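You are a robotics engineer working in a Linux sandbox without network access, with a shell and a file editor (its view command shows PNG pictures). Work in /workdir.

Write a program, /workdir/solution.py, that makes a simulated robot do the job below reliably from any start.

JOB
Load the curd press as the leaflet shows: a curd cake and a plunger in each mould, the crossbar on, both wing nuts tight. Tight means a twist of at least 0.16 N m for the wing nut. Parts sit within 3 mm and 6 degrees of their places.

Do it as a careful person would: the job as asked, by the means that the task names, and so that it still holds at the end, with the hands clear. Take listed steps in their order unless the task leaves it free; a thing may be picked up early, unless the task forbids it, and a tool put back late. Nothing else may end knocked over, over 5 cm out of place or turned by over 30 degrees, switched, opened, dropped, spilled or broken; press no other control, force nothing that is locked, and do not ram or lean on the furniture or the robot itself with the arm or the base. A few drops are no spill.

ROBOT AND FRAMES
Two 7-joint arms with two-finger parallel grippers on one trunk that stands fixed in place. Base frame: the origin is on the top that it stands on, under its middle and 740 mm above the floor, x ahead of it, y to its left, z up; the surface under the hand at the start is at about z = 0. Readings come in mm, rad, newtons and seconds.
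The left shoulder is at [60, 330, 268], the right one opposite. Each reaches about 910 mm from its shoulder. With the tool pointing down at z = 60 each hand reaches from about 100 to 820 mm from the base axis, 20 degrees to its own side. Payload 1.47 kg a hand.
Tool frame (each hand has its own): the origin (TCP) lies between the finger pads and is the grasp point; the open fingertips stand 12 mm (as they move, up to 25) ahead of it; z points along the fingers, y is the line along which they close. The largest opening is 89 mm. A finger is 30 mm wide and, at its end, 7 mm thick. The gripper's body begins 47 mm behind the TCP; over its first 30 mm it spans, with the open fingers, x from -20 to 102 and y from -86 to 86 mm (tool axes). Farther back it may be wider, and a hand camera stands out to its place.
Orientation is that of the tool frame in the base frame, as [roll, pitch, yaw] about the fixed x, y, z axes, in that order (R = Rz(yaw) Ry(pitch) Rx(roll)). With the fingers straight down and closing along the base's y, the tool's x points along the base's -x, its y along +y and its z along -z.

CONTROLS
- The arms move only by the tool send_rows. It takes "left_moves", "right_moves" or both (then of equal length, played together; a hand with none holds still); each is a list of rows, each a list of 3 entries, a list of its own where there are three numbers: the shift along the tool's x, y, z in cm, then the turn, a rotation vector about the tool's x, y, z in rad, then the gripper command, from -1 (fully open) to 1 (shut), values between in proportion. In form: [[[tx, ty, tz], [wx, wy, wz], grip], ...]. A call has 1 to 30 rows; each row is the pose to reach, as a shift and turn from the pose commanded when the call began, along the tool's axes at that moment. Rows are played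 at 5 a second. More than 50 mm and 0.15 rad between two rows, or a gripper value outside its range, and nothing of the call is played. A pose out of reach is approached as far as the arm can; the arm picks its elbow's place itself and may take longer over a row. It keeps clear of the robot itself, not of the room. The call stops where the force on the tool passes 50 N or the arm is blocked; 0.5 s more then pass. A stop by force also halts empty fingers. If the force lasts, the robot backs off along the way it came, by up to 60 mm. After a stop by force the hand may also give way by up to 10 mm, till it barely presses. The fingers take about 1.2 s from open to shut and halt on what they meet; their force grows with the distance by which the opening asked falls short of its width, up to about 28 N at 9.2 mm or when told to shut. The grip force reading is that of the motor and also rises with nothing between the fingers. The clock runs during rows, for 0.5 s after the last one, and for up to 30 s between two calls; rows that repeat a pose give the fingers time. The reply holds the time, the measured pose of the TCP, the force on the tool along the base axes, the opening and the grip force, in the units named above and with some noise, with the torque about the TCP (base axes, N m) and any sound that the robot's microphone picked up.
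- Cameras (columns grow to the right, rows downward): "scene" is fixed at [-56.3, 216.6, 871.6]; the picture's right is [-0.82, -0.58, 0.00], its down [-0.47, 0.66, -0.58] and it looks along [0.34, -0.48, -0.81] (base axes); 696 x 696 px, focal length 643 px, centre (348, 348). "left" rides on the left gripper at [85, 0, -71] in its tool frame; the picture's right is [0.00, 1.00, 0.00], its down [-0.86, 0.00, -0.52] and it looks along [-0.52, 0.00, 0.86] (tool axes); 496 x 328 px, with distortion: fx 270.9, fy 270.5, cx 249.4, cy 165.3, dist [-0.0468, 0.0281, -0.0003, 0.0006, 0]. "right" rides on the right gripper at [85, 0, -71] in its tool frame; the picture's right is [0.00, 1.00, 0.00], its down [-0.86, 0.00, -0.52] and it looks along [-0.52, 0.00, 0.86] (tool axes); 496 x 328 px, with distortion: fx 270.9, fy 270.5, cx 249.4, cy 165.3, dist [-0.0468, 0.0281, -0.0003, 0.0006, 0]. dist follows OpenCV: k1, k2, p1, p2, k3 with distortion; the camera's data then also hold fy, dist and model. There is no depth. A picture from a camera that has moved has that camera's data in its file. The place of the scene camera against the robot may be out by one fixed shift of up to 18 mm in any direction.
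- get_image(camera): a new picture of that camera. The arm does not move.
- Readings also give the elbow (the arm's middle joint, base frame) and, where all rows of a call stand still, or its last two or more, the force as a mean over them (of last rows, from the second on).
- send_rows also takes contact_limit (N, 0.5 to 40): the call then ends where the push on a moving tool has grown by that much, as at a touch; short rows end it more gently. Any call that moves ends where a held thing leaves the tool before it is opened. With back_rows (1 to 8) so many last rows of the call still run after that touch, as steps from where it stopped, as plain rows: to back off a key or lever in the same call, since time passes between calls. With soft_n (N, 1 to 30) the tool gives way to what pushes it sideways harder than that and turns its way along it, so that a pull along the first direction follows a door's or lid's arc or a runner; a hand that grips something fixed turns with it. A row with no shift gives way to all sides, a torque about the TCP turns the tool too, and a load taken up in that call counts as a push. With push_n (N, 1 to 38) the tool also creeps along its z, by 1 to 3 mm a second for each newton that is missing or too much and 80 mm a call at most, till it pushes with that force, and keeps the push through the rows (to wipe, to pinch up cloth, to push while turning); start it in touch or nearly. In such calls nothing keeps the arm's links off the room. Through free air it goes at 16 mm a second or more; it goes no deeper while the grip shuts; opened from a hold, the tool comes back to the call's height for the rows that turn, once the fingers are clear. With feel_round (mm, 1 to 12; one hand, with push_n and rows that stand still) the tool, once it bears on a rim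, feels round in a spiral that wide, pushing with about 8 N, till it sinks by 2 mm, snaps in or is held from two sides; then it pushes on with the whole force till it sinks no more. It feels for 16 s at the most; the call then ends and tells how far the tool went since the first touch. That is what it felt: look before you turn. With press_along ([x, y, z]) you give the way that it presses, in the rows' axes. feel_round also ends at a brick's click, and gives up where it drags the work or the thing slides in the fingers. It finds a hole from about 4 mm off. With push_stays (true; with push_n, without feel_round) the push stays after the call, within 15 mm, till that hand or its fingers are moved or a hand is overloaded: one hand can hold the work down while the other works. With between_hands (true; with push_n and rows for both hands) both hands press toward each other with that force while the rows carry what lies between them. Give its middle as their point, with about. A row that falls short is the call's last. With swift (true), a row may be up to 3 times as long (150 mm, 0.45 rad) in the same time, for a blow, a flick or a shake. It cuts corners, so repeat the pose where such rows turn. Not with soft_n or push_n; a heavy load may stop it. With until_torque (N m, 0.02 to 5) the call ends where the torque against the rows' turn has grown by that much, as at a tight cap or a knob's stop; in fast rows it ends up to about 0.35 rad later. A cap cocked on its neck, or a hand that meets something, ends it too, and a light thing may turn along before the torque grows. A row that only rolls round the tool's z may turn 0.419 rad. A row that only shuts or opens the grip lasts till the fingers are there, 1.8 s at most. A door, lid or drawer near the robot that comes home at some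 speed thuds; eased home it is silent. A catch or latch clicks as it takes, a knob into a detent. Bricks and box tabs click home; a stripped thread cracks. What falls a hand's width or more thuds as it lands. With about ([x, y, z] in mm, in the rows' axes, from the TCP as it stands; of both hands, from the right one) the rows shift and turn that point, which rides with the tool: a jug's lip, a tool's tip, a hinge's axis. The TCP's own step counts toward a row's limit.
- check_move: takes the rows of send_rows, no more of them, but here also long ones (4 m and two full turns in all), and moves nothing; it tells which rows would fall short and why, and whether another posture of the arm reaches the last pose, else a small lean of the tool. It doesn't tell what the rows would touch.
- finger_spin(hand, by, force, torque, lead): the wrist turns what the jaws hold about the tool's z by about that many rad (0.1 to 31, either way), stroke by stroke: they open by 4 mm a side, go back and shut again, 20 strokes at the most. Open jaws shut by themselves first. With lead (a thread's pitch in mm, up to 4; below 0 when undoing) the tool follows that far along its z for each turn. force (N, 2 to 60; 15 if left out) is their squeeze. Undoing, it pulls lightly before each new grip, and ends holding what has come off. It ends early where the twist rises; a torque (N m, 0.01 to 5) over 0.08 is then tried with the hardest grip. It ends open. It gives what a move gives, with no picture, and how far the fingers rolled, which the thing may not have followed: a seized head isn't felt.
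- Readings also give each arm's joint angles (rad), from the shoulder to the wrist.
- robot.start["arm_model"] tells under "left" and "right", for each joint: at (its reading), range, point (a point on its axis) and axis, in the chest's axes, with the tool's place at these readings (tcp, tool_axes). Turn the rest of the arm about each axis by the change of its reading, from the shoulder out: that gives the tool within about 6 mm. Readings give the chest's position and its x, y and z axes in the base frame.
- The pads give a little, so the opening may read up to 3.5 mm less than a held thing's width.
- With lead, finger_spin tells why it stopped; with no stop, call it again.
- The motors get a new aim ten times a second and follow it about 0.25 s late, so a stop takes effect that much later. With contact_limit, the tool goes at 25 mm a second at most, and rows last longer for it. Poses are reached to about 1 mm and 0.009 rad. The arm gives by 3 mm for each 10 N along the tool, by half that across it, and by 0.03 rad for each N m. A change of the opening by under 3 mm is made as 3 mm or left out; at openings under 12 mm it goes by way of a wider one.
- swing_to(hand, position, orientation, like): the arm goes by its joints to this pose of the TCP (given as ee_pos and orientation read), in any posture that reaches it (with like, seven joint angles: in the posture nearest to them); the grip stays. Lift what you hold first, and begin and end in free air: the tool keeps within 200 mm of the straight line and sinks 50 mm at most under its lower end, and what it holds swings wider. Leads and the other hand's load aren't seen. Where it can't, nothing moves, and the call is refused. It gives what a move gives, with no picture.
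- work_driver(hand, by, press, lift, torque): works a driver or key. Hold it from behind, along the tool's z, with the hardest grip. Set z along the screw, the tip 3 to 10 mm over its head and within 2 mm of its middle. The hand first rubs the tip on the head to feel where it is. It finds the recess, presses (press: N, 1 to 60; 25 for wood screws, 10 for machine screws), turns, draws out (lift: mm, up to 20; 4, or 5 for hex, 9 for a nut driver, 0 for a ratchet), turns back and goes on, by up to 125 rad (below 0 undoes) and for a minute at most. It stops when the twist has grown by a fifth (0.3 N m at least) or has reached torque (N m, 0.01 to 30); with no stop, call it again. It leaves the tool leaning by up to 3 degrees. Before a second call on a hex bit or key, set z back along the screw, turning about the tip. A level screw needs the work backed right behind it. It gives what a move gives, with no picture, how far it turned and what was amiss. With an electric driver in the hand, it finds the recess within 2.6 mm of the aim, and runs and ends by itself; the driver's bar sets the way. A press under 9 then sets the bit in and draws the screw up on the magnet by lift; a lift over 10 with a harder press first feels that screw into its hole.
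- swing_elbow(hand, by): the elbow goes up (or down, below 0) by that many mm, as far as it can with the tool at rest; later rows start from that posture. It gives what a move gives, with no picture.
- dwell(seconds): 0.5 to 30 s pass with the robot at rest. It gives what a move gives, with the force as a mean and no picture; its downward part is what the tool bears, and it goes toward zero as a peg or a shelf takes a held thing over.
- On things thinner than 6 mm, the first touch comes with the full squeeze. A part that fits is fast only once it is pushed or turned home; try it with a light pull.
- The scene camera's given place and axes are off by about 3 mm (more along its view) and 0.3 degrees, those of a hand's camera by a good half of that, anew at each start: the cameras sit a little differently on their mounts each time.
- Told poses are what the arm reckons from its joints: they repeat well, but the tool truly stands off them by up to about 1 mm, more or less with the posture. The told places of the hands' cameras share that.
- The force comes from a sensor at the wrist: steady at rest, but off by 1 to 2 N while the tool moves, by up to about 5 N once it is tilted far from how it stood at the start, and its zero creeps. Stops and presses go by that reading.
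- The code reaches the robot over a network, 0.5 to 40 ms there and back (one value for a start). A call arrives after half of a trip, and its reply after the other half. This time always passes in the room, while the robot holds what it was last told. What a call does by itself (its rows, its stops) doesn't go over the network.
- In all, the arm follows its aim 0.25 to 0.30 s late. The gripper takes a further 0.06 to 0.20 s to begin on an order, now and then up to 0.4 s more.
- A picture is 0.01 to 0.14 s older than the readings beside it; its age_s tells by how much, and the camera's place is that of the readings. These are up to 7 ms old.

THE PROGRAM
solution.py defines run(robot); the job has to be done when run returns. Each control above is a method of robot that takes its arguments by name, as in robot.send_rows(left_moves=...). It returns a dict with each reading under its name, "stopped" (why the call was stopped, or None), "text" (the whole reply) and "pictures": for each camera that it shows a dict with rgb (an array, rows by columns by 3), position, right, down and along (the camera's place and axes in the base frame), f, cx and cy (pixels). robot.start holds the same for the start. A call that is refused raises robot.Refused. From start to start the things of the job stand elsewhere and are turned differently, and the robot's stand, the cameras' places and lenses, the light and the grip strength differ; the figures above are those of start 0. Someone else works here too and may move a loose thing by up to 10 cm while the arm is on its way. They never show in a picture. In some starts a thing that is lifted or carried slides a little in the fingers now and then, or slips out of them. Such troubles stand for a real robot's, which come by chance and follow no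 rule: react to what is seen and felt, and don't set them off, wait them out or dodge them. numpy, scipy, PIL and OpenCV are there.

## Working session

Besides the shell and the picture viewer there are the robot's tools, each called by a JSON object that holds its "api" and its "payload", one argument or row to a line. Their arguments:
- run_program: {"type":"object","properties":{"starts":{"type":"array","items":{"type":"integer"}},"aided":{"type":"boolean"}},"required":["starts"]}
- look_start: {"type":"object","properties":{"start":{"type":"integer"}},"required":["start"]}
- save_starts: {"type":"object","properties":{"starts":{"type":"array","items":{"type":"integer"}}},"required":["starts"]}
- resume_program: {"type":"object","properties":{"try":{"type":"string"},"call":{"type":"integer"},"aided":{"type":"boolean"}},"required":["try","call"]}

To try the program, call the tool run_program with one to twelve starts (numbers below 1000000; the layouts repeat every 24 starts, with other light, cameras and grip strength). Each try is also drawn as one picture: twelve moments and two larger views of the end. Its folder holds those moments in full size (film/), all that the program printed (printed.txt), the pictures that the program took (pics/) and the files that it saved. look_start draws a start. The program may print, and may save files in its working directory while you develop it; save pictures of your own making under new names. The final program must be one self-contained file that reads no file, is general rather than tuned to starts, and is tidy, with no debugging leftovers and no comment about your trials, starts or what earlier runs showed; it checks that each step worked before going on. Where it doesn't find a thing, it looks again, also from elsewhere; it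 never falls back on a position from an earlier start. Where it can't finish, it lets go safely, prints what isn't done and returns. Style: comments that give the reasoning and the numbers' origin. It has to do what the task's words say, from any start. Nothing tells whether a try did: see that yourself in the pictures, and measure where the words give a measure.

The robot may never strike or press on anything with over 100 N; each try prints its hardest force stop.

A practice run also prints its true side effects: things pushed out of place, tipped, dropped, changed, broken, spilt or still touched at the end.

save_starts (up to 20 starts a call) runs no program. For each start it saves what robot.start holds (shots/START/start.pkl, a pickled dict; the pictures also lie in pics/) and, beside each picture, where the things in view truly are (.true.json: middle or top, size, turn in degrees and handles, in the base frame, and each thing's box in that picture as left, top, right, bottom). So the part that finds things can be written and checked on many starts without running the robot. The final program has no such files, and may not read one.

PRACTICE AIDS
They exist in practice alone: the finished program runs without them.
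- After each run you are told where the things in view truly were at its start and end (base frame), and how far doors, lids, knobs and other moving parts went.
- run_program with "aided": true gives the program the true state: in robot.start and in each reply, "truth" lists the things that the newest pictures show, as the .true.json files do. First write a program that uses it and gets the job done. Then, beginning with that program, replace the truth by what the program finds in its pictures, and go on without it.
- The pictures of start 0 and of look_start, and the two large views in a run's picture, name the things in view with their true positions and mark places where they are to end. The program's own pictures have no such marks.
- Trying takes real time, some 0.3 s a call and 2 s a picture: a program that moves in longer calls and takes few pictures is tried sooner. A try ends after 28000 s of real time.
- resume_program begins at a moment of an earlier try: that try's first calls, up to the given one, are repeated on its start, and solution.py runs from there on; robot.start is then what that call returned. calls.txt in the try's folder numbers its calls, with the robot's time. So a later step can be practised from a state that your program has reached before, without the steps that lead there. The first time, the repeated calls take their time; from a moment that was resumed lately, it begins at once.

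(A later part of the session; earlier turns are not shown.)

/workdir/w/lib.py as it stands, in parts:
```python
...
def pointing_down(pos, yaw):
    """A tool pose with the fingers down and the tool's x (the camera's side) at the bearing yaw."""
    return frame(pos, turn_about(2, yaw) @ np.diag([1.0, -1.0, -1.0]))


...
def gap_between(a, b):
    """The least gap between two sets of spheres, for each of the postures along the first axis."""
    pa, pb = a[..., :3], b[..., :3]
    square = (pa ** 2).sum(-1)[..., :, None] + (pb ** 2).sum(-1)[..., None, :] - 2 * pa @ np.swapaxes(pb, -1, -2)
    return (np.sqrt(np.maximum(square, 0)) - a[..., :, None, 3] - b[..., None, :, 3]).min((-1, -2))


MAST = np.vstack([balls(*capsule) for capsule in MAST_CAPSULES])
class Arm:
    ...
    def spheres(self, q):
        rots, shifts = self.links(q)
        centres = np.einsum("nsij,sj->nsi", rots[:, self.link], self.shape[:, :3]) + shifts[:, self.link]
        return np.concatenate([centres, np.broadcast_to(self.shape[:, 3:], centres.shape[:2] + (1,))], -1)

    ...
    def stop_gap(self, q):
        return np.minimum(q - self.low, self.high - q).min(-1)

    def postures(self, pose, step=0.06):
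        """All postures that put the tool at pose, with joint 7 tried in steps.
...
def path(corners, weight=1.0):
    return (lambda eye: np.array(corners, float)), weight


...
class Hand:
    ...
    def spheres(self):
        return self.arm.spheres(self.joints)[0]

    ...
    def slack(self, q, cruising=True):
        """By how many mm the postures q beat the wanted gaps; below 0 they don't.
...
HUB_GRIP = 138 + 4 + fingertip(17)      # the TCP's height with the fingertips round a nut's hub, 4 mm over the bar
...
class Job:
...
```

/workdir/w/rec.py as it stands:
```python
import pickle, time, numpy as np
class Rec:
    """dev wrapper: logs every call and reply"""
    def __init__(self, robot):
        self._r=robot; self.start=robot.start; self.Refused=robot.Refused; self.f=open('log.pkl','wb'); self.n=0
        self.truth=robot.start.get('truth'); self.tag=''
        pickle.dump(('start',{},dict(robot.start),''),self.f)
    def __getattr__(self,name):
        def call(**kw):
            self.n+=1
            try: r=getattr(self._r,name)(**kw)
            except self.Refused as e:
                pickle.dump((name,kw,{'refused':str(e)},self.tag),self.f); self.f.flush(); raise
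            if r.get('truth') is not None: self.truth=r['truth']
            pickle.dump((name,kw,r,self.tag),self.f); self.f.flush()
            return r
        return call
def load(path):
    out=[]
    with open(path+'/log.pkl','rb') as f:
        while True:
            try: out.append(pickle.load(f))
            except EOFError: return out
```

```bash
cd /workdir && grep -n "reach_nut" -A22 src_033/g_job.py | head -90; grep -n "def tighten" -A30 src_033/g_job.py
```

```text
353:    def reach_nut(self, nut):
354-        """Take the open hand above a nut, in a posture that leaves the wrist half a turn and a bit clockwise."""
355-        hand, found = self.hand, []
356-        for yaw in YAWS:
357-            low = pointing_down((*nut.pose[:2, 3], HUB_GRIP), yaw)
358-            q, cost = hand.ways([raised(low, 55), low])
359-            if len(q):
360-                rolls = hand.arm.follow(q, [low])[0][0] + np.linspace(-0.1, np.pi + 0.2, 12)[:, None, None] * hand.arm.roll
361-                slack = hand.slack(rolls.reshape(-1, 7), False).reshape(12, -1).min(0)
362-                cost = cost + effort(q, hand.joints) + np.maximum(0, 20 - slack) / 4
363-                if least_gap(HAND_SKIN, [rolled(low, angle) for angle in YAWS[:7]], self.obstacles(nut)) > 10:
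364-                    found += [(c, posture, low) for c, posture in zip(cost[slack >= 0], q[slack >= 0])]
365-        if not found:
366-            raise Trouble("the hand has no room to turn the wing nut")
367-        _, posture, low = min(found, key=lambda way: way[0])
368-        hand.swing(posture)
369-        return low
370-
371-    def twist(self, pose):
372-        """Turn to pose, and return the mean torque with which the nut then holds against the hand."""
373-        self.hand.play([pose] * 5)
374-        return self.hand.reading("moment")[2]
375-
--
383:        low = self.reach_nut(nut)
384-        picture = hand.look()
385-        if measure(nut, [picture], (1, 1, 3, 0.01, 0.01, 0.3), solids_of(self.things(nut))) < 0.3:
386-            raise Trouble("the wing nut is not on its post")
387-        low[:2, 3] = self.see_place(picture, "nut", place)[:2, 3]
388-        angle = (yaw_of(low) - yaw_of(nut.pose)) % np.pi
389-        hand.go(raised(rolled(low, angle), 55))
390-        if hand.line(rolled(low, angle), 4, contact_limit=5) > 3:
391-            raise Trouble("the fingers met something beside the wing nut")
392-        zero, firm = self.twist(hand.aim), 0
393-        for _ in range(20):      # 12 half turns bring it down from the thread's start
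394-            hand.grip(0)
395-            if not 13 < hand.width < 21:
396-                raise Trouble("the fingers did not close on the wing nut's hub")
397-            stopped, angle = hand.roll(low, angle, np.pi, THREAD_PITCH, until_torque=0.08), np.pi
398-            if stopped:
399-                # It has come down. The torque now grows by about 0.035 N m for each of these steps.
400-                angle, height = wrap(yaw_of(low) - yaw_of(hand.pose) - np.pi / 2) + np.pi / 2, hand.aim[2, 3] - low[2, 3]
401-                while angle < np.pi + 0.1:
402-                    angle += 0.06
403-                    pose = raised(rolled(low, angle), height)
404-                    torque = self.twist(pose) - zero
405-                    firm += torque > TWIST - 0.05
376:    def tighten(self, nut, place):
377-        """Run a nut down by half turns and then tighten it by feel.
378-
379-        The fingers take it by the hub, so that their edges drive the wings: a grip on the wings' tips cams out.
380-        """
381-        hand = self.hand
382-        hand.grip(OPENINGS["nut"])
383-        low = self.reach_nut(nut)
384-        picture = hand.look()
385-        if measure(nut, [picture], (1, 1, 3, 0.01, 0.01, 0.3), solids_of(self.things(nut))) < 0.3:
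386-            raise Trouble("the wing nut is not on its post")
387-        low[:2, 3] = self.see_place(picture, "nut", place)[:2, 3]
388-        angle = (yaw_of(low) - yaw_of(nut.pose)) % np.pi
389-        hand.go(raised(rolled(low, angle), 55))
390-        if hand.line(rolled(low, angle), 4, contact_limit=5) > 3:
391-            raise Trouble("the fingers met something beside the wing nut")
392-        zero, firm = self.twist(hand.aim), 0
393-        for _ in range(20):      # 12 half turns bring it down from the thread's start
394-            hand.grip(0)
395-            if not 13 < hand.width < 21:
396-                raise Trouble("the fingers did not close on the wing nut's hub")
397-            stopped, angle = hand.roll(low, angle, np.pi, THREAD_PITCH, until_torque=0.08), np.pi
398-            if stopped:
399-                # It has come down. The torque now grows by about 0.035 N m for each of these steps.
400-                angle, height = wrap(yaw_of(low) - yaw_of(hand.pose) - np.pi / 2) + np.pi / 2, hand.aim[2, 3] - low[2, 3]
401-                while angle < np.pi + 0.1:
402-                    angle += 0.06
403-                    pose = raised(rolled(low, angle), height)
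404-                    torque = self.twist(pose) - zero
405-                    firm += torque > TWIST - 0.05
406-                    # A torque that is enough but grows no more means that the press turns along.
```

```bash
cd /workdir && cat > w/nutroom.py <<'EOF'
import sys; sys.path.insert(0,'/workdir/w')
from lib import *
from rec import load
np.set_printoptions(precision=2,suppress=True,linewidth=200)
class R: 
    Refused=Exception
def hands(run):
    log=load('/workdir/runs/'+run); now={}
    for n,kw,r,tag in log: now.update(r)
    rb=R(); rb.start=dict(log[0][2]); rb.start.update({k:v for k,v in now.items() if k!='arm_model'})
    job=Job(rb); job.tall[:]=[]
    return job
if __name__=='__main__':
  for run,side,post in (('036_start6','right',(198,-361)),('036_start9','right',(197,-343)),('036_start10','right',(214,-347)),('036_start8','right',(208,-347)),('036_start3','left',(113,200))):
    job=hands(run); hand=job.hand if side=='right' else job.hand.other; arm=hand.arm
    away=np.arctan2(post[1]-arm.shoulder[1],post[0]-arm.shoulder[0]); print(run,'dist',np.hypot(*(post-arm.shoulder[:2])))
    for d in range(-120,121,20):
        low=pointing_down((*post,HUB_GRIP),away+np.radians(d)); q=arm.postures(low,0.05); q=q[arm.stop_gap(q)>0.04]
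        if not len(q): print(d,'none'); continue
        sp=arm.spheres(q); L=arm.link
        g=np.array([gap_between(sp[:,L==7],sp[:,L<=2]),gap_between(sp[:,L==6],sp[:,L<=2]),gap_between(sp[:,L==4],sp[:,L==0]),gap_between(sp[:,L==7],sp[:,L==3]),gap_between(sp[:,L>=3],MAST)])
        s=hand.slack(q,False); i=s.argmax()
        print(d,len(q),'slack',s[i].round(1),g[:,i].round(),q[i])
EOF
python3 w/nutroom.py
```

```text
036_start6 dist 141.4390328021229
-120 187 slack 2.1 [ 22.  54. 248. 171. 313.] [ 0.8  -0.77 -0.59  2.77  2.69 -1.09 -0.25]
-100 196 slack -12.5 [  8.  54. 248. 173. 326.] [ 0.8  -0.77 -0.59  2.77  2.69 -1.09 -0.6 ]
-80 188 slack -12.5 [  8.  54. 246. 175. 132.] [ 1.83  0.8  -2.53  2.78 -2.66 -1.12 -2.6 ]
-60 188 slack 2.1 [ 22.  54. 248. 182. 132.] [ 1.88  0.78 -2.55  2.77 -2.69 -1.1  -2.9 ]
-40 188 slack 19.7 [ 40.  57. 258. 189. 275.] [ 0.19 -0.58 -0.26  2.73  2.97 -0.98 -2.15]
-20 188 slack 9.4 [ 29.  57. 258. 195. 275.] [ 0.19 -0.58 -0.25  2.73  2.97 -0.98 -2.5 ]
0 198 slack 5.2 [ 25.  58. 258. 194. 181.] [ 2.57  0.57 -2.92  2.73 -3.   -0.98  2.9 ]
20 189 slack 9.3 [ 29.  57. 258. 195. 173.] [ 2.5   0.58 -2.88  2.73 -2.97 -0.98  2.5 ]
40 189 slack 19.6 [ 40.  57. 258. 189. 173.] [ 2.5   0.58 -2.88  2.73 -2.97 -0.98  2.15]
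60 189 slack 2.1 [ 22.  54. 248. 182. 313.] [ 0.81 -0.77 -0.59  2.77  2.69 -1.1   2.9 ]
80 189 slack -12.5 [  8.  54. 249. 178. 326.] [ 0.75 -0.75 -0.56  2.77  2.72 -1.08  2.5 ]
100 197 slack -12.5 [  8.  54. 245. 169. 132.] [ 1.79  0.83 -2.51  2.78 -2.64 -1.13  0.5 ]
120 188 slack 2.1 [ 22.  54. 248. 170. 132.] [ 1.89  0.77 -2.55  2.77 -2.69 -1.1   0.25]
036_start9 dist 137.81451302384664
-120 192 slack -1.2 [ 19.  51. 245. 164. 301.] [ 0.97 -0.8  -0.59  2.78  2.68 -1.11 -0.2 ]
-100 199 slack -16.0 [  4.  51. 246. 172. 313.] [ 0.91 -0.78 -0.57  2.78  2.7  -1.1  -0.6 ]
-80 191 slack -16.0 [  4.  50. 243. 171. 111.] [ 1.92  0.84 -2.52  2.79 -2.64 -1.14 -2.65]
-60 190 slack -1.2 [ 19.  50. 243. 175. 111.] [ 1.92  0.84 -2.52  2.79 -2.64 -1.14 -3.  ]
-40 190 slack 16.3 [ 36.  54. 256. 188. 289.] [ 0.31 -0.59 -0.25  2.74  2.98 -0.98 -2.15]
-20 190 slack 5.9 [ 26.  54. 256. 193. 289.] [ 0.31 -0.59 -0.25  2.74  2.98 -0.98 -2.5 ]
0 200 slack 1.8 [ 22.  55. 257. 193. 278.] [ 0.24 -0.58 -0.2   2.74  3.01 -0.98 -2.9 ]
20 190 slack 6.3 [ 26.  55. 257. 194. 185.] [ 2.7   0.59 -2.93  2.74 -3.   -0.98  2.55]
40 190 slack 16.2 [ 36.  54. 256. 188. 177.] [ 2.63  0.6  -2.89  2.74 -2.97 -0.99  2.15]
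60 190 slack -1.2 [ 19.  50. 243. 176. 301.] [ 1.03 -0.84 -0.62  2.79  2.65 -1.14  3.  ]
80 190 slack -16.0 [  4.  51. 245. 173. 308.] [ 0.98 -0.81 -0.6   2.79  2.67 -1.12  2.6 ]
100 197 slack -16.0 [  4.  51. 245. 170. 113.] [ 1.98  0.81 -2.54  2.79 -2.67 -1.12  0.55]
120 192 slack -1.2 [ 19.  50. 243. 159. 111.] [ 1.92  0.84 -2.52  2.79 -2.65 -1.14  0.15]
036_start10 dist 154.93547043850222
-120 190 slack 14.6 [ 35.  67. 260. 188. 312.] [ 0.73 -0.63 -0.53  2.71  2.78 -1.02 -0.45]
-100 197 slack 0.9 [ 21.  67. 261. 186. 326.] [ 0.67 -0.61 -0.5   2.71  2.81 -1.01 -0.85]
-80 189 slack 0.9 [ 21.  67. 260. 188. 151.] [ 2.23  0.62 -2.63  2.71 -2.8  -1.01 -2.3 ]
-60 190 slack 14.6 [ 35.  67. 260. 193. 151.] [ 2.23  0.62 -2.63  2.71 -2.8  -1.01 -2.65]
-40 190 slack 31.8 [ 52.  69. 264. 195. 302.] [ 0.4  -0.54 -0.34  2.7   2.93 -0.97 -2.1 ]
-20 190 slack 22.3 [ 42.  69. 265. 201. 291.] [ 0.33 -0.53 -0.29  2.69  2.97 -0.96 -2.5 ]
0 198 slack 18.0 [ 38.  70. 265. 200. 291.] [ 0.33 -0.53 -0.29  2.69  2.97 -0.96 -2.85]
20 188 slack 22.2 [ 42.  69. 265. 201. 187.] [ 2.58  0.53 -2.84  2.69 -2.96 -0.96  2.5 ]
40 188 slack 31.7 [ 52.  69. 264. 194. 179.] [ 2.51  0.54 -2.8   2.7  -2.93 -0.97  2.1 ]
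60 188 slack 14.6 [ 35.  67. 260. 192. 312.] [ 0.74 -0.63 -0.54  2.71  2.78 -1.02  2.7 ]
80 188 slack 0.9 [ 21.  67. 261. 188. 324.] [ 0.68 -0.61 -0.5   2.71  2.81 -1.01  2.3 ]
100 198 slack 0.9 [ 21.  67. 261. 186. 152.] [ 2.24  0.61 -2.64  2.71 -2.81 -1.01  0.85]
120 189 slack 14.6 [ 35.  67. 260. 188. 147.] [ 2.18  0.63 -2.6   2.71 -2.78 -1.02  0.45]
036_start8 dist 148.86241970356386
-120 188 slack 8.9 [ 29.  61. 254. 183. 309.] [ 0.82 -0.69 -0.57  2.74  2.74 -1.05 -0.35]
-100 197 slack -5.1 [ 15.  61. 254. 180. 323.] [ 0.82 -0.69 -0.57  2.74  2.74 -1.05 -0.7 ]
-80 187 slack -5.1 [ 15.  61. 254. 182. 132.] [ 2.07  0.7  -2.57  2.74 -2.73 -1.06 -2.45]
-60 187 slack 8.9 [ 29.  61. 255. 189. 136.] [ 2.13  0.68 -2.59  2.74 -2.75 -1.04 -2.75]
-40 187 slack 26.1 [ 46.  64. 261. 192. 300.] [ 0.38 -0.56 -0.32  2.71  2.94 -0.98 -2.1 ]
-20 187 slack 16.5 [ 36.  64. 262. 198. 289.] [ 0.31 -0.55 -0.27  2.71  2.97 -0.97 -2.5 ]
0 197 slack 12.0 [ 32.  64. 262. 198. 289.] [ 0.31 -0.55 -0.27  2.71  2.97 -0.97 -2.85]
20 187 slack 16.4 [ 36.  64. 262. 198. 183.] [ 2.59  0.55 -2.86  2.71 -2.96 -0.97  2.5 ]
40 187 slack 26.0 [ 46.  63. 261. 192. 175.] [ 2.52  0.56 -2.82  2.71 -2.93 -0.98  2.1 ]
60 187 slack 8.9 [ 29.  61. 254. 188. 309.] [ 0.83 -0.7  -0.57  2.74  2.73 -1.05  2.8 ]
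80 187 slack -5.1 [ 15.  61. 255. 184. 320.] [ 0.77 -0.67 -0.54  2.74  2.76 -1.04  2.4 ]
100 197 slack -5.1 [ 15.  61. 254. 179. 133.] [ 2.08  0.7  -2.57  2.74 -2.73 -1.05  0.7 ]
120 188 slack 8.9 [ 29.  61. 254. 182. 133.] [ 2.08  0.7  -2.57  2.74 -2.73 -1.06  0.35]
036_start3 dist 140.2584043827677
-120 187 slack 1.0 [ 21.  53. 247. 170. 139.] [-2.97  0.77 -2.56  2.77 -2.7  -1.09  0.25]
-100 192 slack -13.6 [  6.  53. 248. 173. 144.] [-2.97  0.77 -2.56  2.77 -2.7  -1.09  0.6 ]
-80 184 slack -13.6 [  6.  52. 242. 170. 120.] [ 2.37 -0.87 -0.65  2.79  2.61 -1.16  2.7 ]
-60 184 slack 1.0 [ 21.  53. 245. 180. 109.] [ 2.27 -0.81 -0.61  2.78  2.66 -1.12  2.95]
-40 184 slack 18.6 [ 39.  56. 257. 189. 115.] [-2.37  0.58 -2.89  2.74 -2.98 -0.98  2.15]
-20 184 slack 8.2 [ 28.  56. 257. 194. 135.] [-2.36  0.58 -2.89  2.74 -2.98 -0.98  2.5 ]
0 194 slack 4.1 [ 24.  57. 258. 194. 144.] [-2.29  0.57 -2.93  2.73 -3.   -0.98  2.9 ]
20 184 slack 8.1 [ 28.  56. 257. 194. 116.] [ 1.6  -0.59 -0.26  2.74  2.97 -0.98 -2.5 ]
40 183 slack 18.5 [ 38.  56. 257. 189. 116.] [ 1.6  -0.59 -0.26  2.74  2.97 -0.98 -2.15]
60 186 slack 1.0 [ 21.  53. 247. 182. 139.] [-2.98  0.78 -2.56  2.77 -2.69 -1.1  -2.9 ]
80 183 slack -13.6 [  6.  53. 249. 177. 157.] [-2.93  0.75 -2.58  2.77 -2.72 -1.08 -2.5 ]
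100 191 slack -13.6 [  6.  53. 244. 169. 124.] [ 2.31 -0.83 -0.63  2.79  2.64 -1.13 -0.5 ]
120 185 slack 1.0 [ 21.  53. 246. 165. 122.] [ 2.26 -0.8  -0.61  2.78  2.67 -1.11 -0.2 ]
```

```bash
cd /workdir && sed -n 190,260p runs/036_start4/dev.txt | cut -c1-230
```

```text
[501 726s r941] twist -58 0.23 16.4 [-0.5  0.2  3. ]
[502 728s r946] twist -62 0.28 16.0 [-0.8  0.4  3.4]
[503 729s r950] twist -67 0.31 16.4 [-2.2 -4.1  3.5]
[509 738s r963] twist 109 0.28 16.4 [-2.5  1.1  0.1]
[510 740s r967] twist 106 0.67 17.2 [-2.7  1.9 -0.2]
[511 742s r970] twist 106 0.65 17.2 [-2.8  2.  -0.2]
[516 747s r975] nut nut n1 sh0.53 [221.1 -355.1 138.8] d[-0.4 1.5 -3.2] t0.0 y130.1 | err[0.1 0.9 1.3] t0 y130.0
[516 747s r975] tighten ok None
[516 747s r976] plan ('nut', (-100, 0, 138)) right [260.4  96.    4.9] hold [ 0.  0. 30.] yaw -125 [ 1.7  0.7 -1.   1.4 -2.5 -1.4 -0.3]
[521 754s r982] standing nut n1 sh0.78 [258.6 97.3  5.3] d[-0. 0. 0.] t0.0 y-34.1 | err[1.6 2.3 -5.2] t0 y-33.0
[524 758s r986] standing nut n1 sh0.66 [257.5 96.4  9.5] d[-0.1 0.  0. ] t0.0 y-33.3 | err[0.5 1.4 -1. ] t0 y-33.0
[526 762s r989] line {'contact_limit': 5} short 0.0 [257.3  96.6  39.2] goal [257.5  96.4  39.5] F [-0.1  0.3  0. ] 
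[529 768s r996] fetch ok None
[531 769s r997] held nut n1 sh0.70 [257.2 96.3 185.3] d[0.1 -0.1 0. ] t0.0 y-33.6 | err[1.2 1.3 -0.2] t0 y-33.0 w41.7 inhand[-0.1 -0.1 30.2]
[535 775s r1006] held nut n1 sh0.70 [211.5 -156.4 185.7] d[-0.5 0.4 -0. ] t0.1 y-57.5 | err[0.5 0.7 0.2] t0 y-57.0 w41.7 inhand[0.1 0.5 30.2]
[535 775s r1006] place press n1 sh0.28 [217.2 -255.6  -0. ] d[0.3 1.1 -0. ] t0.0 y-87.5 | err[-4.8 0.4 -0. ] t0 y-91.0
[535 775s r1006] put TROUBLE the press is not where it was
[541 787s r1022] line {'contact_limit': 3} short 4.8 [257.6  96.9  39.6] goal [258.1  96.3  34.7] F [-0.1  0.2  0.1] stopped in row 15 (right hand): the force on the tool changed by as mu
[541 787s r1022] put_back ok None
[544 792s r1026] clear_hand ok None
[560 813s r1044] find_press press n4 sh0.64 [223.7 -255.8  0. ] d[6.8 0.9 0. ] t0.0 y-90.8 | err[1.7 0.2 0. ] t0 y-91.0
[560 813s r1046] survey [('press', [217.0, -257.0, 0.0], 0), ('leaflet', [483.0, -259.0, 137.0], 60), ('nut', [257.0, 98.0, 9.0], 0), ('mould', [219.0, -300.0, 26.0], 0), ('mould', [215.0, -214.0, 26.0], 0), ('cake', [219.0, -300.
[560 813s r1047] plan ('nut', (-100, 0, 138)) right [256.7  98.    8.7] hold [ 0.  0. 30.] yaw -107 [ 1.7  0.7 -0.9  1.4 -2.6 -1.3 -0.5]
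[566 822s r1055] standing nut n1 sh0.76 [256.7 97.7  7.5] d[-0. 0. -0.] t0.0 y-33.1 | err[0.7 0.7 -3. ] t0 y-33.0
[569 826s r1058] standing nut n1 sh0.68 [256.3 97.1 10.1] d[-0. 0. 0.] t0.0 y-32.9 | err[0.3 0.1 -0.4] t0 y-33.0
[571 830s r1062] line {'contact_limit': 5} short 0.0 [256.7  97.2  39.8] goal [256.3  97.1  40.1] F [-0.1  0.6  0.1] 
[574 836s r1069] fetch ok None
[576 837s r1070] held nut n1 sh0.69 [256.8 97. 185.6] d[-0.1 -0. -0. ] t0.0 y-33.0 | err[0.8 1. 0.1] t0 y-33.0 w41.7 inhand[0.4 0. 29.8]
[580 842s r1079] held nut n1 sh0.73 [212.9 -156.5 185.4] d[0.3 -0.1 -0.1] t0.2 y-12.6 | err[0.9 0.5 -0.1] t0 y-12.0 w41.7 inhand[0.4 -0.3 29.9]
[580 842s r1079] place press n1 sh0.22 [219.6 -254.6  0. ] d[2.7 2.1 0. ] t0.0 y-87.6 | err[-2.4 1.4 0. ] t0 y-91.0
[580 842s r1079] put TROUBLE the press is not where it was
[587 856s r1095] line {'contact_limit': 3} short 5.0 [256.1  97.5  40. ] goal [256.2  97.6  35. ] F [-0.3  0.3  0.8] stopped in row 15 (right hand): the force on the tool changed by as mu
[587 856s r1095] put_back ok None
[590 862s r1099] clear_hand ok None
[607 883s r1119] find_press press n4 sh0.63 [223.8 -255.8  0. ] d[6.9 0.9 0. ] t0.0 y-90.8 | err[1.8 0.2 0. ] t0 y-91.0
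[607 883s r1121] survey [('press', [217.0, -257.0, 0.0], 0), ('leaflet', [483.0, -259.0, 137.0], 60), ('nut', [257.0, 98.0, 9.0], 0), ('mould', [219.0, -300.0, 26.0], 0), ('mould', [215.0, -214.0, 26.0], 0), ('cake', [219.0, -300.
[607 883s r1122] plan ('nut', (-100, 0, 138)) right [256.7  98.1   9.4] hold [ 0.  0. 30.] yaw -123 [ 1.7  0.7 -1.   1.4 -2.5 -1.4 -0.3]
[612 893s r1130] standing nut n1 sh0.74 [256.4 97.8  8. ] d[-0. 0. -0.] t0.0 y-33.8 | err[1.4 0.8 -2.5] t0 y-33.0
[615 896s r1133] standing nut n1 sh0.67 [256.  97.5  9.8] d[-0. 0. 0.] t0.0 y-33.0 | err[1.  0.5 -0.7] t0 y-33.0
[617 900s r1136] line {'contact_limit': 5} short 0.0 [256.1  97.5  39.6] goal [256.   97.5  39.8] F [0.1 0.5 0. ] 
[620 906s r1143] fetch ok None
[622 907s r1145] held nut n1 sh0.69 [255.9 97. 185. ] d[-0.1 0.1 0. ] t0.1 y-32.6 | err[0.9 1. -0.5] t0 y-33.0 w41.7 inhand[0.  0.1 30.1]
[627 914s r1154] held nut n1 sh0.68 [212.3 -155.9 184.4] d[-0.3 0.4 0. ] t0.2 y-72.4 | err[1.2 1.1 -0.1] t0 y-72.0 w41.7 inhand[0.2 0.6 30.1]
[627 914s r1154] place press n1 sh0.32 [220.5 -255.  -0.1] d[3.6 1.7 -0.1] t0.0 y-87.5 | err[-1.5 1. -0.1] t0 y-91.0
[630 916s r1157] held nut n1 sh0.74 [216. -154.8 159.7] d[-0.1 0.2 0. ] t0.2 y-72.9 | err[0.9 1.2 -0.8] t0 y-72.0 w41.7 inhand[0.2 0.8 30. ]
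[630 916s r1157] place press n1 sh0.43 [224.5 -256.  -0.1] d[4. -1. -0.1] t0.0 y-88.4 | err[2.5 0. -0.1] t0 y-91.0
[632 919s r1162] line {'contact_limit': 3} short 7.3 [ 221.1 -151.8  179.6] goal [ 220.7 -152.   172.2] F [-0.1  0.7  0.7] stopped in row 7 (right hand): the force on the tool changed by as muc
[635 923s r1167] line {'contact_limit': 3} short 5.1 [ 222.3 -156.7  179.6] goal [ 222.2 -156.8  174.6] F [0.4 0.6 0.3] stopped in row 6 (right hand): the force on the tool changed by as muc
[638 925s r1170] held nut n1 sh0.73 [221.5 -156.  159.9] d[0.1 0.1 0. ] t0.2 y-72.7 | err[0.5 1. -0.6] t0 y-72.0 w41.7 inhand[0.1 0.9 30. ]
[638 925s r1170] place press n1 sh0.51 [224.7 -255.7  -0.3] d[0.2 0.3 -0.3] t0.0 y-89.0 | err[2.7 0.3 -0.3] t0 y-91.0
[640 928s r1174] line {'contact_limit': 3} short 7.7 [ 222.7 -151.5  179.7] goal [ 221.9 -151.8  172. ] F [ 0.2 -0.2  0.5] stopped in row 6 (right hand): the force on the tool changed by as muc
[643 932s r1181] line {'contact_limit': 3} short 2.7 [ 224.  -156.4  177.5] goal [ 223.4 -156.5  174.7] F [ 0.2  0.7 -0.4] stopped in row 8 (right hand): the force on the tool changed by as muc
[648 936s r1186] check nut n1 sh0.71 [224.1 -155.8 145.9] d[2.4 0.2 0.6] t0.9 y-72.6 | err[-0.1 0.2 0.4] t0 y-72.0
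[648 936s r1186] place press n1 sh0.43 [225.2 -255.6  -0.2] d[0.7 0.3 -0.2] t0.0 y-88.8 | err[3.2 0.4 -0.2] t0 y-91.0
[648 936s r1186] put ok None
[652 940s r1190] nut nut n1 sh0.71 [223.7 -156.  146.2] d[2.1 -0.  4.2] t0.0 y108.1 | err[-0.3 -0.  0.7] t0 y-72.0
[652 940s r1190] place press n1 sh0.48 [225.2 -256.2  0.1] d[0.7 -0.2 0.1] t0.0 y-88.8 | err[3.2 -0.2 0.1] t0 y-91.0
[654 948s r1197] line {'contact_limit': 5} short 0.0 [ 223.4 -155.9  167.3] goal [ 223.1 -156.2  166.9] F [ 0.   0.6 -0.3] 
[655 950s r1198] twist 108 0.01 54.2 [ 0.1  0.6 -0.2]
[718 1078s r1380] twist 122 0.01 16.8 [ 0.  -0.6  2.9]
[719 1079s r1384] twist 119 -0.01 16.8 [-0.8 -0.2  3.2]
[720 1081s r1387] twist 116 0.03 16.4 [-0.3  0.5  3.1]
[721 1082s r1391] twist 112 0.06 16.4 [-0.6  0.3  3. ]
[722 1084s r1395] twist 109 0.1 16.4 [-0.7 -0.8  3.1]
[723 1086s r1399] twist 105 0.15 16.4 [-0.1 -0.5  3.1]
[724 1087s r1403] twist 102 0.19 16.4 [-0.4 -0.2  3.2]
[725 1089s r1407] twist 99 0.23 16.4 [ 0.  -0.3  3.1]
[726 1090s r1410] twist 96 0.26 16.4 [-0.7  0.1  2.9]
[727 1092s r1414] twist 92 0.29 16.4 [ 0.1 -0.6  2.9]
[728 1094s r1418] twist 89 0.28 16.4 [-0.4  0.3  3.4]
[729 1095s r1422] twist 85 0.54 16.4 [ 0.4 -0.6  2.9]
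```

```bash
cd /workdir && cat w/t4.py; sed -n 165,192p runs/036_start4/dev.txt | cut -c1-200
```

```text
import sys; sys.path.insert(0,'/workdir/w')
from rec import load
for d in sys.argv[1:]:
    print(d)
    for i,(n,kw,r,tag) in enumerate(load('/workdir/runs/'+d)):
        if n=='get_image' and tag=='tighten':
            print(' ',i,[(t['name'].split()[-1],t['centre'],t['yaw'],t['tilt'],{k:v for k,v in t.items() if k not in('name','centre','yaw','tilt','size','foot_top_z')}) for t in r['truth'] if t['name'].split()[-1] in('base','nut') and t['centre'][2]>60])
[390 537s r696] line {'contact_limit': 3} short 6.9 [ 226.1 -362.   178.6] goal [ 225.5 -361.8  171.7] F [-0.5  0.3 -0.2] stopped in row 8 (right hand): the force on the tool changed by as muc
[393 541s r701] line {'contact_limit': 3} short 4.8 [ 222.9 -357.8  178.4] goal [ 222.8 -357.6  173.6] F [-1.   0.2  0.7] stopped in row 7 (right hand): the force on the tool changed by as muc
[396 543s r704] held nut n1 sh0.50 [223. -357.7 159.8] d[-0.1 -0.2 0.1] t0.2 y117.1 | err[-0.1 0.3 -1.7] t5 y123.0 w41.7 inhand[-0.1 0. 29.2]
[396 543s r704] place press n1 sh0.57 [217.6 -256.4  0.2] d[0.7 0.3 0.2] t0.0 y-87.3 | err[1.6 0.6 0.2] t0 y-87.0
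[398 546s r708] line {'contact_limit': 3} short 6.9 [ 226.1 -359.5  178.7] goal [ 226.3 -359.1  171.7] F [-0.5  0.5  0.3] stopped in row 8 (right hand): the force on the tool changed by as muc
[401 550s r713] line {'contact_limit': 3} short 4.4 [ 224.4 -354.8  178.1] goal [ 223.6 -354.9  173.7] F [-0.2  0.6  0.3] stopped in row 7 (right hand): the force on the tool changed by as muc
[404 552s r716] held nut n1 sh0.49 [224.2 -355.  160. ] d[0.4 0.2 0.1] t0.2 y117.3 | err[0.2 0. -1.5] t5 y123.0 w41.7 inhand[0.3 0.1 29.2]
[404 552s r716] place press n1 sh0.55 [217.8 -256.5  0.1] d[0.9 0.2 0.1] t0.0 y-87.3 | err[1.8 0.5 0.1] t0 y-87.0
[406 556s r720] line {'contact_limit': 3} short 7.1 [ 224.1 -362.3  178.7] goal [ 223.7 -361.8  171.6] F [-0.2  0.4  0.9] stopped in row 8 (right hand): the force on the tool changed by as muc
[409 559s r725] line {'contact_limit': 3} short 3.9 [ 221.4 -358.   177.7] goal [ 221.  -357.6  173.7] F [-0.5  1.1  0.2] stopped in row 6 (right hand): the force on the tool changed by as muc
[412 562s r729] held nut n1 sh0.53 [221.5 -357.9 160.3] d[-0.2 -0.  0.1] t0.2 y117.0 | err[-0.6 0.1 -1.2] t6 y123.0 w41.7 inhand[0.2 0. 29.1]
[412 562s r729] place press n1 sh0.61 [217.8 -256.4  0.4] d[0.9 0.3 0.4] t0.0 y-87.4 | err[1.8 0.6 0.4] t0 y-87.0
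[414 565s r735] line {'contact_limit': 3} short 6.7 [ 226.3 -362.   178.6] goal [ 226.1 -361.7  171.8] F [-0.2  0.1  0.5] stopped in row 7 (right hand): the force on the tool changed by as muc
[417 569s r740] line {'contact_limit': 3} short 4.5 [ 224.1 -357.6  178. ] goal [ 223.4 -357.5  173.5] F [-0.5  0.3  1. ] stopped in row 6 (right hand): the force on the tool changed by as muc
[420 571s r744] held nut n1 sh0.50 [223.9 -357.4 160.3] d[0. 0.1 0.1] t0.2 y117.4 | err[-0.1 -0.4 -1.2] t6 y123.0 w41.7 inhand[0.2 -0.1 29. ]
[420 571s r744] place press n1 sh0.59 [217.8 -256.3  0.1] d[0.9 0.4 0.1] t0.0 y-87.3 | err[1.8 0.7 0.1] t0 y-87.0
[422 574s r749] line {'contact_limit': 3} short 6.9 [ 224.2 -359.9  178.4] goal [ 223.8 -359.3  171.5] F [-0.4  0.1  0.4] stopped in row 8 (right hand): the force on the tool changed by as muc
[425 578s r754] line {'contact_limit': 3} short 2.7 [ 220.8 -355.5  176.2] goal [ 221.1 -355.1  173.4] F [-0.2  0.2  0.6] stopped in row 8 (right hand): the force on the tool changed by as muc
[430 583s r759] check nut n1 sh0.49 [221.4 -356.6 144.8] d[-0.1 -0. -0.5] t0.3 y120.2 | err[0.4 0.4 -0.7] t0 y134.0
[430 583s r759] place press n1 sh0.58 [218. -256.6  0.1] d[1.1 0.1 0.1] t0.0 y-87.3 | err[2. 0.4 0.1] t0 y-87.0
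[430 583s r759] put ok None
[435 589s r764] nut nut n1 sh0.62 [221.4 -356.6 144.5] d[-0.  0.  2.5] t0.0 y132.3 | err[0.4 0.4 -1. ] t0 y134.0
[435 589s r764] place press n1 sh0.75 [216.6 -256.5  0.1] d[-0.3 0.2 0.1] t0.0 y-87.4 | err[0.6 0.5 0.1] t0 y-87.0
[437 599s r771] line {'contact_limit': 5} short 0.0 [ 221.4 -356.6  167.2] goal [ 221.1 -356.4  166.9] F [ 0.1  0.4 -0.1] 
[438 601s r772] twist -48 0.01 53.8 [-0.1  0.4 -0.1]
[501 726s r941] twist -58 0.23 16.4 [-0.5  0.2  3. ]
[502 728s r946] twist -62 0.28 16.0 [-0.8  0.4  3.4]
[503 729s r950] twist -67 0.31 16.4 [-2.2 -4.1  3.5]
```

```bash
cd /workdir && sed -n 148,166p runs/036_start4/dev.txt | cut -c1-200; cat > w/raw.py <<'EOF'
import sys; sys.path.insert(0,'/workdir/w')
from rec import load
import numpy as np
run,a,b=sys.argv[1],int(sys.argv[2]),int(sys.argv[3]); side=sys.argv[4] if len(sys.argv)>4 else 'right'
for i,(n,kw,r,tag) in enumerate(load('/workdir/runs/'+run)):
    if a<=i<=b:
        if 'refused' in r: print(i,n,'REFUSED',r['refused'][:150]); continue
        if n in('get_image',): print(i,n,[(t['name'].split()[-1],t['centre'],t['yaw'],t['tilt']) for t in (r.get('truth') or []) if t['name'].split()[-1] in (sys.argv[5].split(',') if len(sys.argv)>5 else ('base','nut'))]); continue
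        o=r.get(side+'_orientation'); rows=kw.get(side+'_moves')
        print(i,n[:5],len(rows) if rows else '',r.get(side+'_ee_pos'),o and round(np.degrees(o[2]),1),'w',r.get(side+'_gripper_width'),'F',r.get(side+'_contact_force'),'M',r.get(side+'_moment'),(r.get('stopped') or '')[:70])
EOF
python3 w/raw.py 036_start4 486 516
```

```text
[356 496s r642] place press n1 sh0.56 [217.9 -256.5  0.2] d[1. 0.2 0.2] t0.0 y-87.4 | err[1.9 0.5 0.2] t0 y-87.0
[358 499s r646] line {'contact_limit': 3} short 6.7 [ 225.1 -360.7  178.8] goal [ 225.4 -360.4  172.1] F [-0.3  0.8  0.3] stopped in row 8 (right hand): the force on the tool changed by as muc
[361 503s r651] line {'contact_limit': 3} short 4.4 [ 222.6 -356.1  178.2] goal [ 222.7 -356.2  173.9] F [-0.2  0.1  0.4] stopped in row 7 (right hand): the force on the tool changed by as muc
[364 505s r653] held nut n1 sh0.49 [222.9 -356.2 159.7] d[0.2 -0.1 0.1] t0.2 y117.6 | err[-0.1 -0.1 -1.8] t5 y123.0 w41.7 inhand[-0.  0.2 29.6]
[364 505s r654] place press n1 sh0.55 [217.9 -256.6  0.2] d[1. 0.1 0.2] t0.0 y-87.3 | err[1.9 0.4 0.2] t0 y-87.0
[366 508s r657] line {'contact_limit': 3} short 6.7 [ 226.7 -360.8  178.7] goal [ 226.3 -360.4  172. ] F [-0.4  0.8  0. ] stopped in row 7 (right hand): the force on the tool changed by as muc
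[369 512s r663] line {'contact_limit': 3} short 4.5 [ 223.8 -356.4  178.2] goal [ 223.6 -356.2  173.8] F [-0.4  0.5  0.2] stopped in row 7 (right hand): the force on the tool changed by as muc
[372 514s r666] held nut n1 sh0.49 [224.3 -356.6 159.7] d[-0.2 0.3 0.1] t0.2 y117.1 | err[-0.8 -0.5 -1.8] t5 y123.0 w41.7 inhand[-0. -0.1 29.5]
[372 514s r666] place press n1 sh0.56 [217.8 -256.2  0.2] d[1. 0.5 0.2] t0.0 y-87.4 | err[1.8 0.8 0.2] t0 y-87.0
[374 518s r670] line {'contact_limit': 3} short 6.7 [ 224.7 -360.3  178.7] goal [ 224.1 -360.3  171.9] F [-0.2  0.2  0.5] stopped in row 8 (right hand): the force on the tool changed by as muc
[377 522s r674] line {'contact_limit': 3} short 3.8 [ 221.8 -355.8  177.5] goal [ 221.4 -356.1  173.7] F [-0.6  0.3  0.2] stopped in row 7 (right hand): the force on the tool changed by as muc
[380 524s r678] held nut n1 sh0.52 [221.8 -355.9 160.3] d[0.1 0. 0.1] t0.2 y117.0 | err[-0.3 0.1 -1.2] t5 y123.0 w41.7 inhand[0.1 -0.1 29.4]
[380 524s r678] place press n1 sh0.57 [217.9 -256.3  0.2] d[1.1 0.4 0.2] t0.0 y-87.3 | err[1.9 0.7 0.2] t0 y-87.0
[382 527s r683] line {'contact_limit': 3} short 6.5 [ 226.  -359.5  178.5] goal [ 225.4 -359.3  171.9] F [-0.3  0.2  0.6] stopped in row 8 (right hand): the force on the tool changed by as muc
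[385 531s r688] line {'contact_limit': 3} short 4.5 [ 222.5 -355.1  177.9] goal [ 222.7 -355.1  173.4] F [-0.7  0.2  0.4] stopped in row 7 (right hand): the force on the tool changed by as muc
[388 533s r692] held nut n1 sh0.50 [223.3 -355.  160.2] d[0. -0.  0.1] t0.2 y117.0 | err[0.3 -0. -1.3] t5 y123.0 w41.7 inhand[0.1 -0.1 29.3]
[388 533s r692] place press n1 sh0.56 [218. -256.5  0. ] d[1.1 0.2 0. ] t0.0 y-87.2 | err[2. 0.5 0. ] t0 y-87.0
[390 537s r696] line {'contact_limit': 3} short 6.9 [ 226.1 -362.   178.6] goal [ 225.5 -361.8  171.7] F [-0.5  0.3 -0.2] stopped in row 8 (right hand): the force on the tool changed by as muc
[393 541s r701] line {'contact_limit': 3} short 4.8 [ 222.9 -357.8  178.4] goal [ 222.8 -357.6  173.6] F [-1.   0.2  0.7] stopped in row 7 (right hand): the force on the tool changed by as muc
486 send_ 1 [221.5, -357.8, 166.9] -60.0 w 53.8 F [-0.3, 0.4, 0.1] M [-0.05, -0.04, 0.0] 
487 send_ 1 [221.5, -357.8, 167.0] -60.0 w 53.8 F [-0.2, 0.3, 0.1] M [-0.03, -0.03, -0.01] 
488 send_ 10 [221.5, -357.3, 167.1] 120.0 w 53.8 F [-0.1, 0.5, 0.3] M [-0.06, -0.02, -0.01] 
489 send_ 1 [221.4, -357.5, 167.0] 120.2 w 17.9 F [-0.9, -0.5, 0.4] M [-0.05, 0.05, 0.01] 
490 send_ 10 [221.4, -357.7, 166.5] -59.8 w 17.9 F [-0.4, -0.2, 0.5] M [-0.03, -0.06, 0.02] 
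491 send_ 1 [221.4, -357.7, 166.5] -59.8 w 55.0 F [-0.3, 0.3, 0.4] M [-0.04, -0.03, 0.0] 
492 send_ 1 [221.4, -357.7, 166.5] -59.8 w 55.0 F [-0.2, 0.3, 0.5] M [-0.03, -0.01, 0.0] 
493 send_ 10 [221.6, -357.7, 166.7] 120.1 w 55.0 F [-0.2, 0.0, -0.4] M [0.0, -0.02, 0.0] 
494 send_ 1 [221.5, -357.7, 166.4] 120.2 w 17.9 F [-1.2, -0.6, -0.3] M [-0.02, 0.0, 0.02] 
495 send_ 10 [221.2, -357.4, 165.8] -60.1 w 17.9 F [0.8, 0.0, -2.7] M [-0.02, 0.0, 0.0] 
496 send_ 1 [221.2, -357.3, 166.7] -60.1 w 55.0 F [-0.1, 0.1, -0.3] M [0.0, -0.01, 0.01] 
497 send_ 1 [221.2, -357.4, 166.7] -60.1 w 55.0 F [-0.2, 0.2, -0.2] M [-0.02, -0.01, 0.01] 
498 send_ 10 [221.5, -357.8, 166.9] 120.1 w 55.0 F [-0.7, 0.4, 0.0] M [-0.05, -0.09, 0.01] 
499 send_ 1 [221.6, -357.8, 167.2] 120.1 w 17.6 F [-0.8, -0.3, 0.0] M [-0.04, -0.02, 0.04] 
500 send_ 10 [221.6, -357.8, 167.6] -56.2 w 16.4 F [-0.5, -0.1, 0.5] M [-0.01, -0.01, -0.25] stopped in row 10 (right hand): the torque grew by the amount asked; t
501 send_ 5 [221.6, -357.8, 167.6] -58.5 w 16.4 F [-0.5, 0.2, 3.0] M [-0.03, 0.07, 0.23] 
502 send_ 5 [221.6, -357.8, 167.6] -61.6 w 16.0 F [-0.8, 0.4, 3.4] M [-0.06, 0.0, 0.28] 
503 send_ 5 [221.5, -357.7, 167.6] -66.7 w 16.4 F [-2.2, -4.1, 3.5] M [0.04, 0.14, 0.31] 
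504 send_ 1 [221.5, -357.7, 167.6] -66.6 w 54.2 F [0.0, 0.2, 0.2] M [-0.02, 0.01, 0.01] 
505 send_ 1 [221.5, -357.7, 167.6] -66.6 w 54.2 F [0.0, 0.1, 0.2] M [-0.01, 0.01, 0.01] 
506 send_ 10 [222.2, -357.3, 166.0] 113.0 w 54.2 F [-0.3, 0.8, 0.0] M [-0.1, -0.03, 0.01] 
507 send_ 1 [221.5, -357.5, 166.0] 113.0 w 16.4 F [-2.4, -1.0, 0.2] M [-0.07, 0.04, 0.04] 
508 send_ 10 [221.1, -357.4, 165.7] 112.1 w 16.8 F [-2.7, 1.8, 0.5] M [-0.04, 0.0, 0.04] stopped in row 2 (right hand): the torque grew by the amount asked; th
509 send_ 5 [221.1, -357.1, 165.8] 109.0 w 16.4 F [-2.5, 1.1, 0.1] M [0.09, 0.16, 0.28] 
510 send_ 5 [221.2, -357.1, 165.8] 106.2 w 17.2 F [-2.7, 1.9, -0.2] M [-0.13, 0.06, 0.67] 
511 send_ 5 [221.2, -357.1, 165.8] 106.1 w 17.2 F [-2.8, 2.0, -0.2] M [-0.14, 0.03, 0.65] 
512 send_ 1 [222.5, -357.4, 167.1] 104.7 w 55.0 F [-0.5, 0.6, -0.2] M [-0.08, -0.06, 0.0] 
513 send_ 6 [222.2, -357.3, 197.6] 104.7 w 55.0 F [-0.3, 0.5, 0.1] M [-0.07, -0.04, 0.0] 
514 send_ 2 [221.8, -357.4, 216.8] 104.7 w 55.0 F [-0.2, 0.2, -0.4] M [-0.02, -0.02, 0.01] 
515 dwell  [221.8, -357.4, 216.9] 104.7 w 55.0 F [-0.3, 0.2, -0.4] M [-0.01, -0.04, 0.01] 
516 get_image [('base', [222.0, -256.0, 75.0], -91.0, 0), ('nut', [257.0, 95.0, 21.0], -33.0, 0), ('nut', [221.0, -356.0, 148.0], 130.0, 0)]
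```

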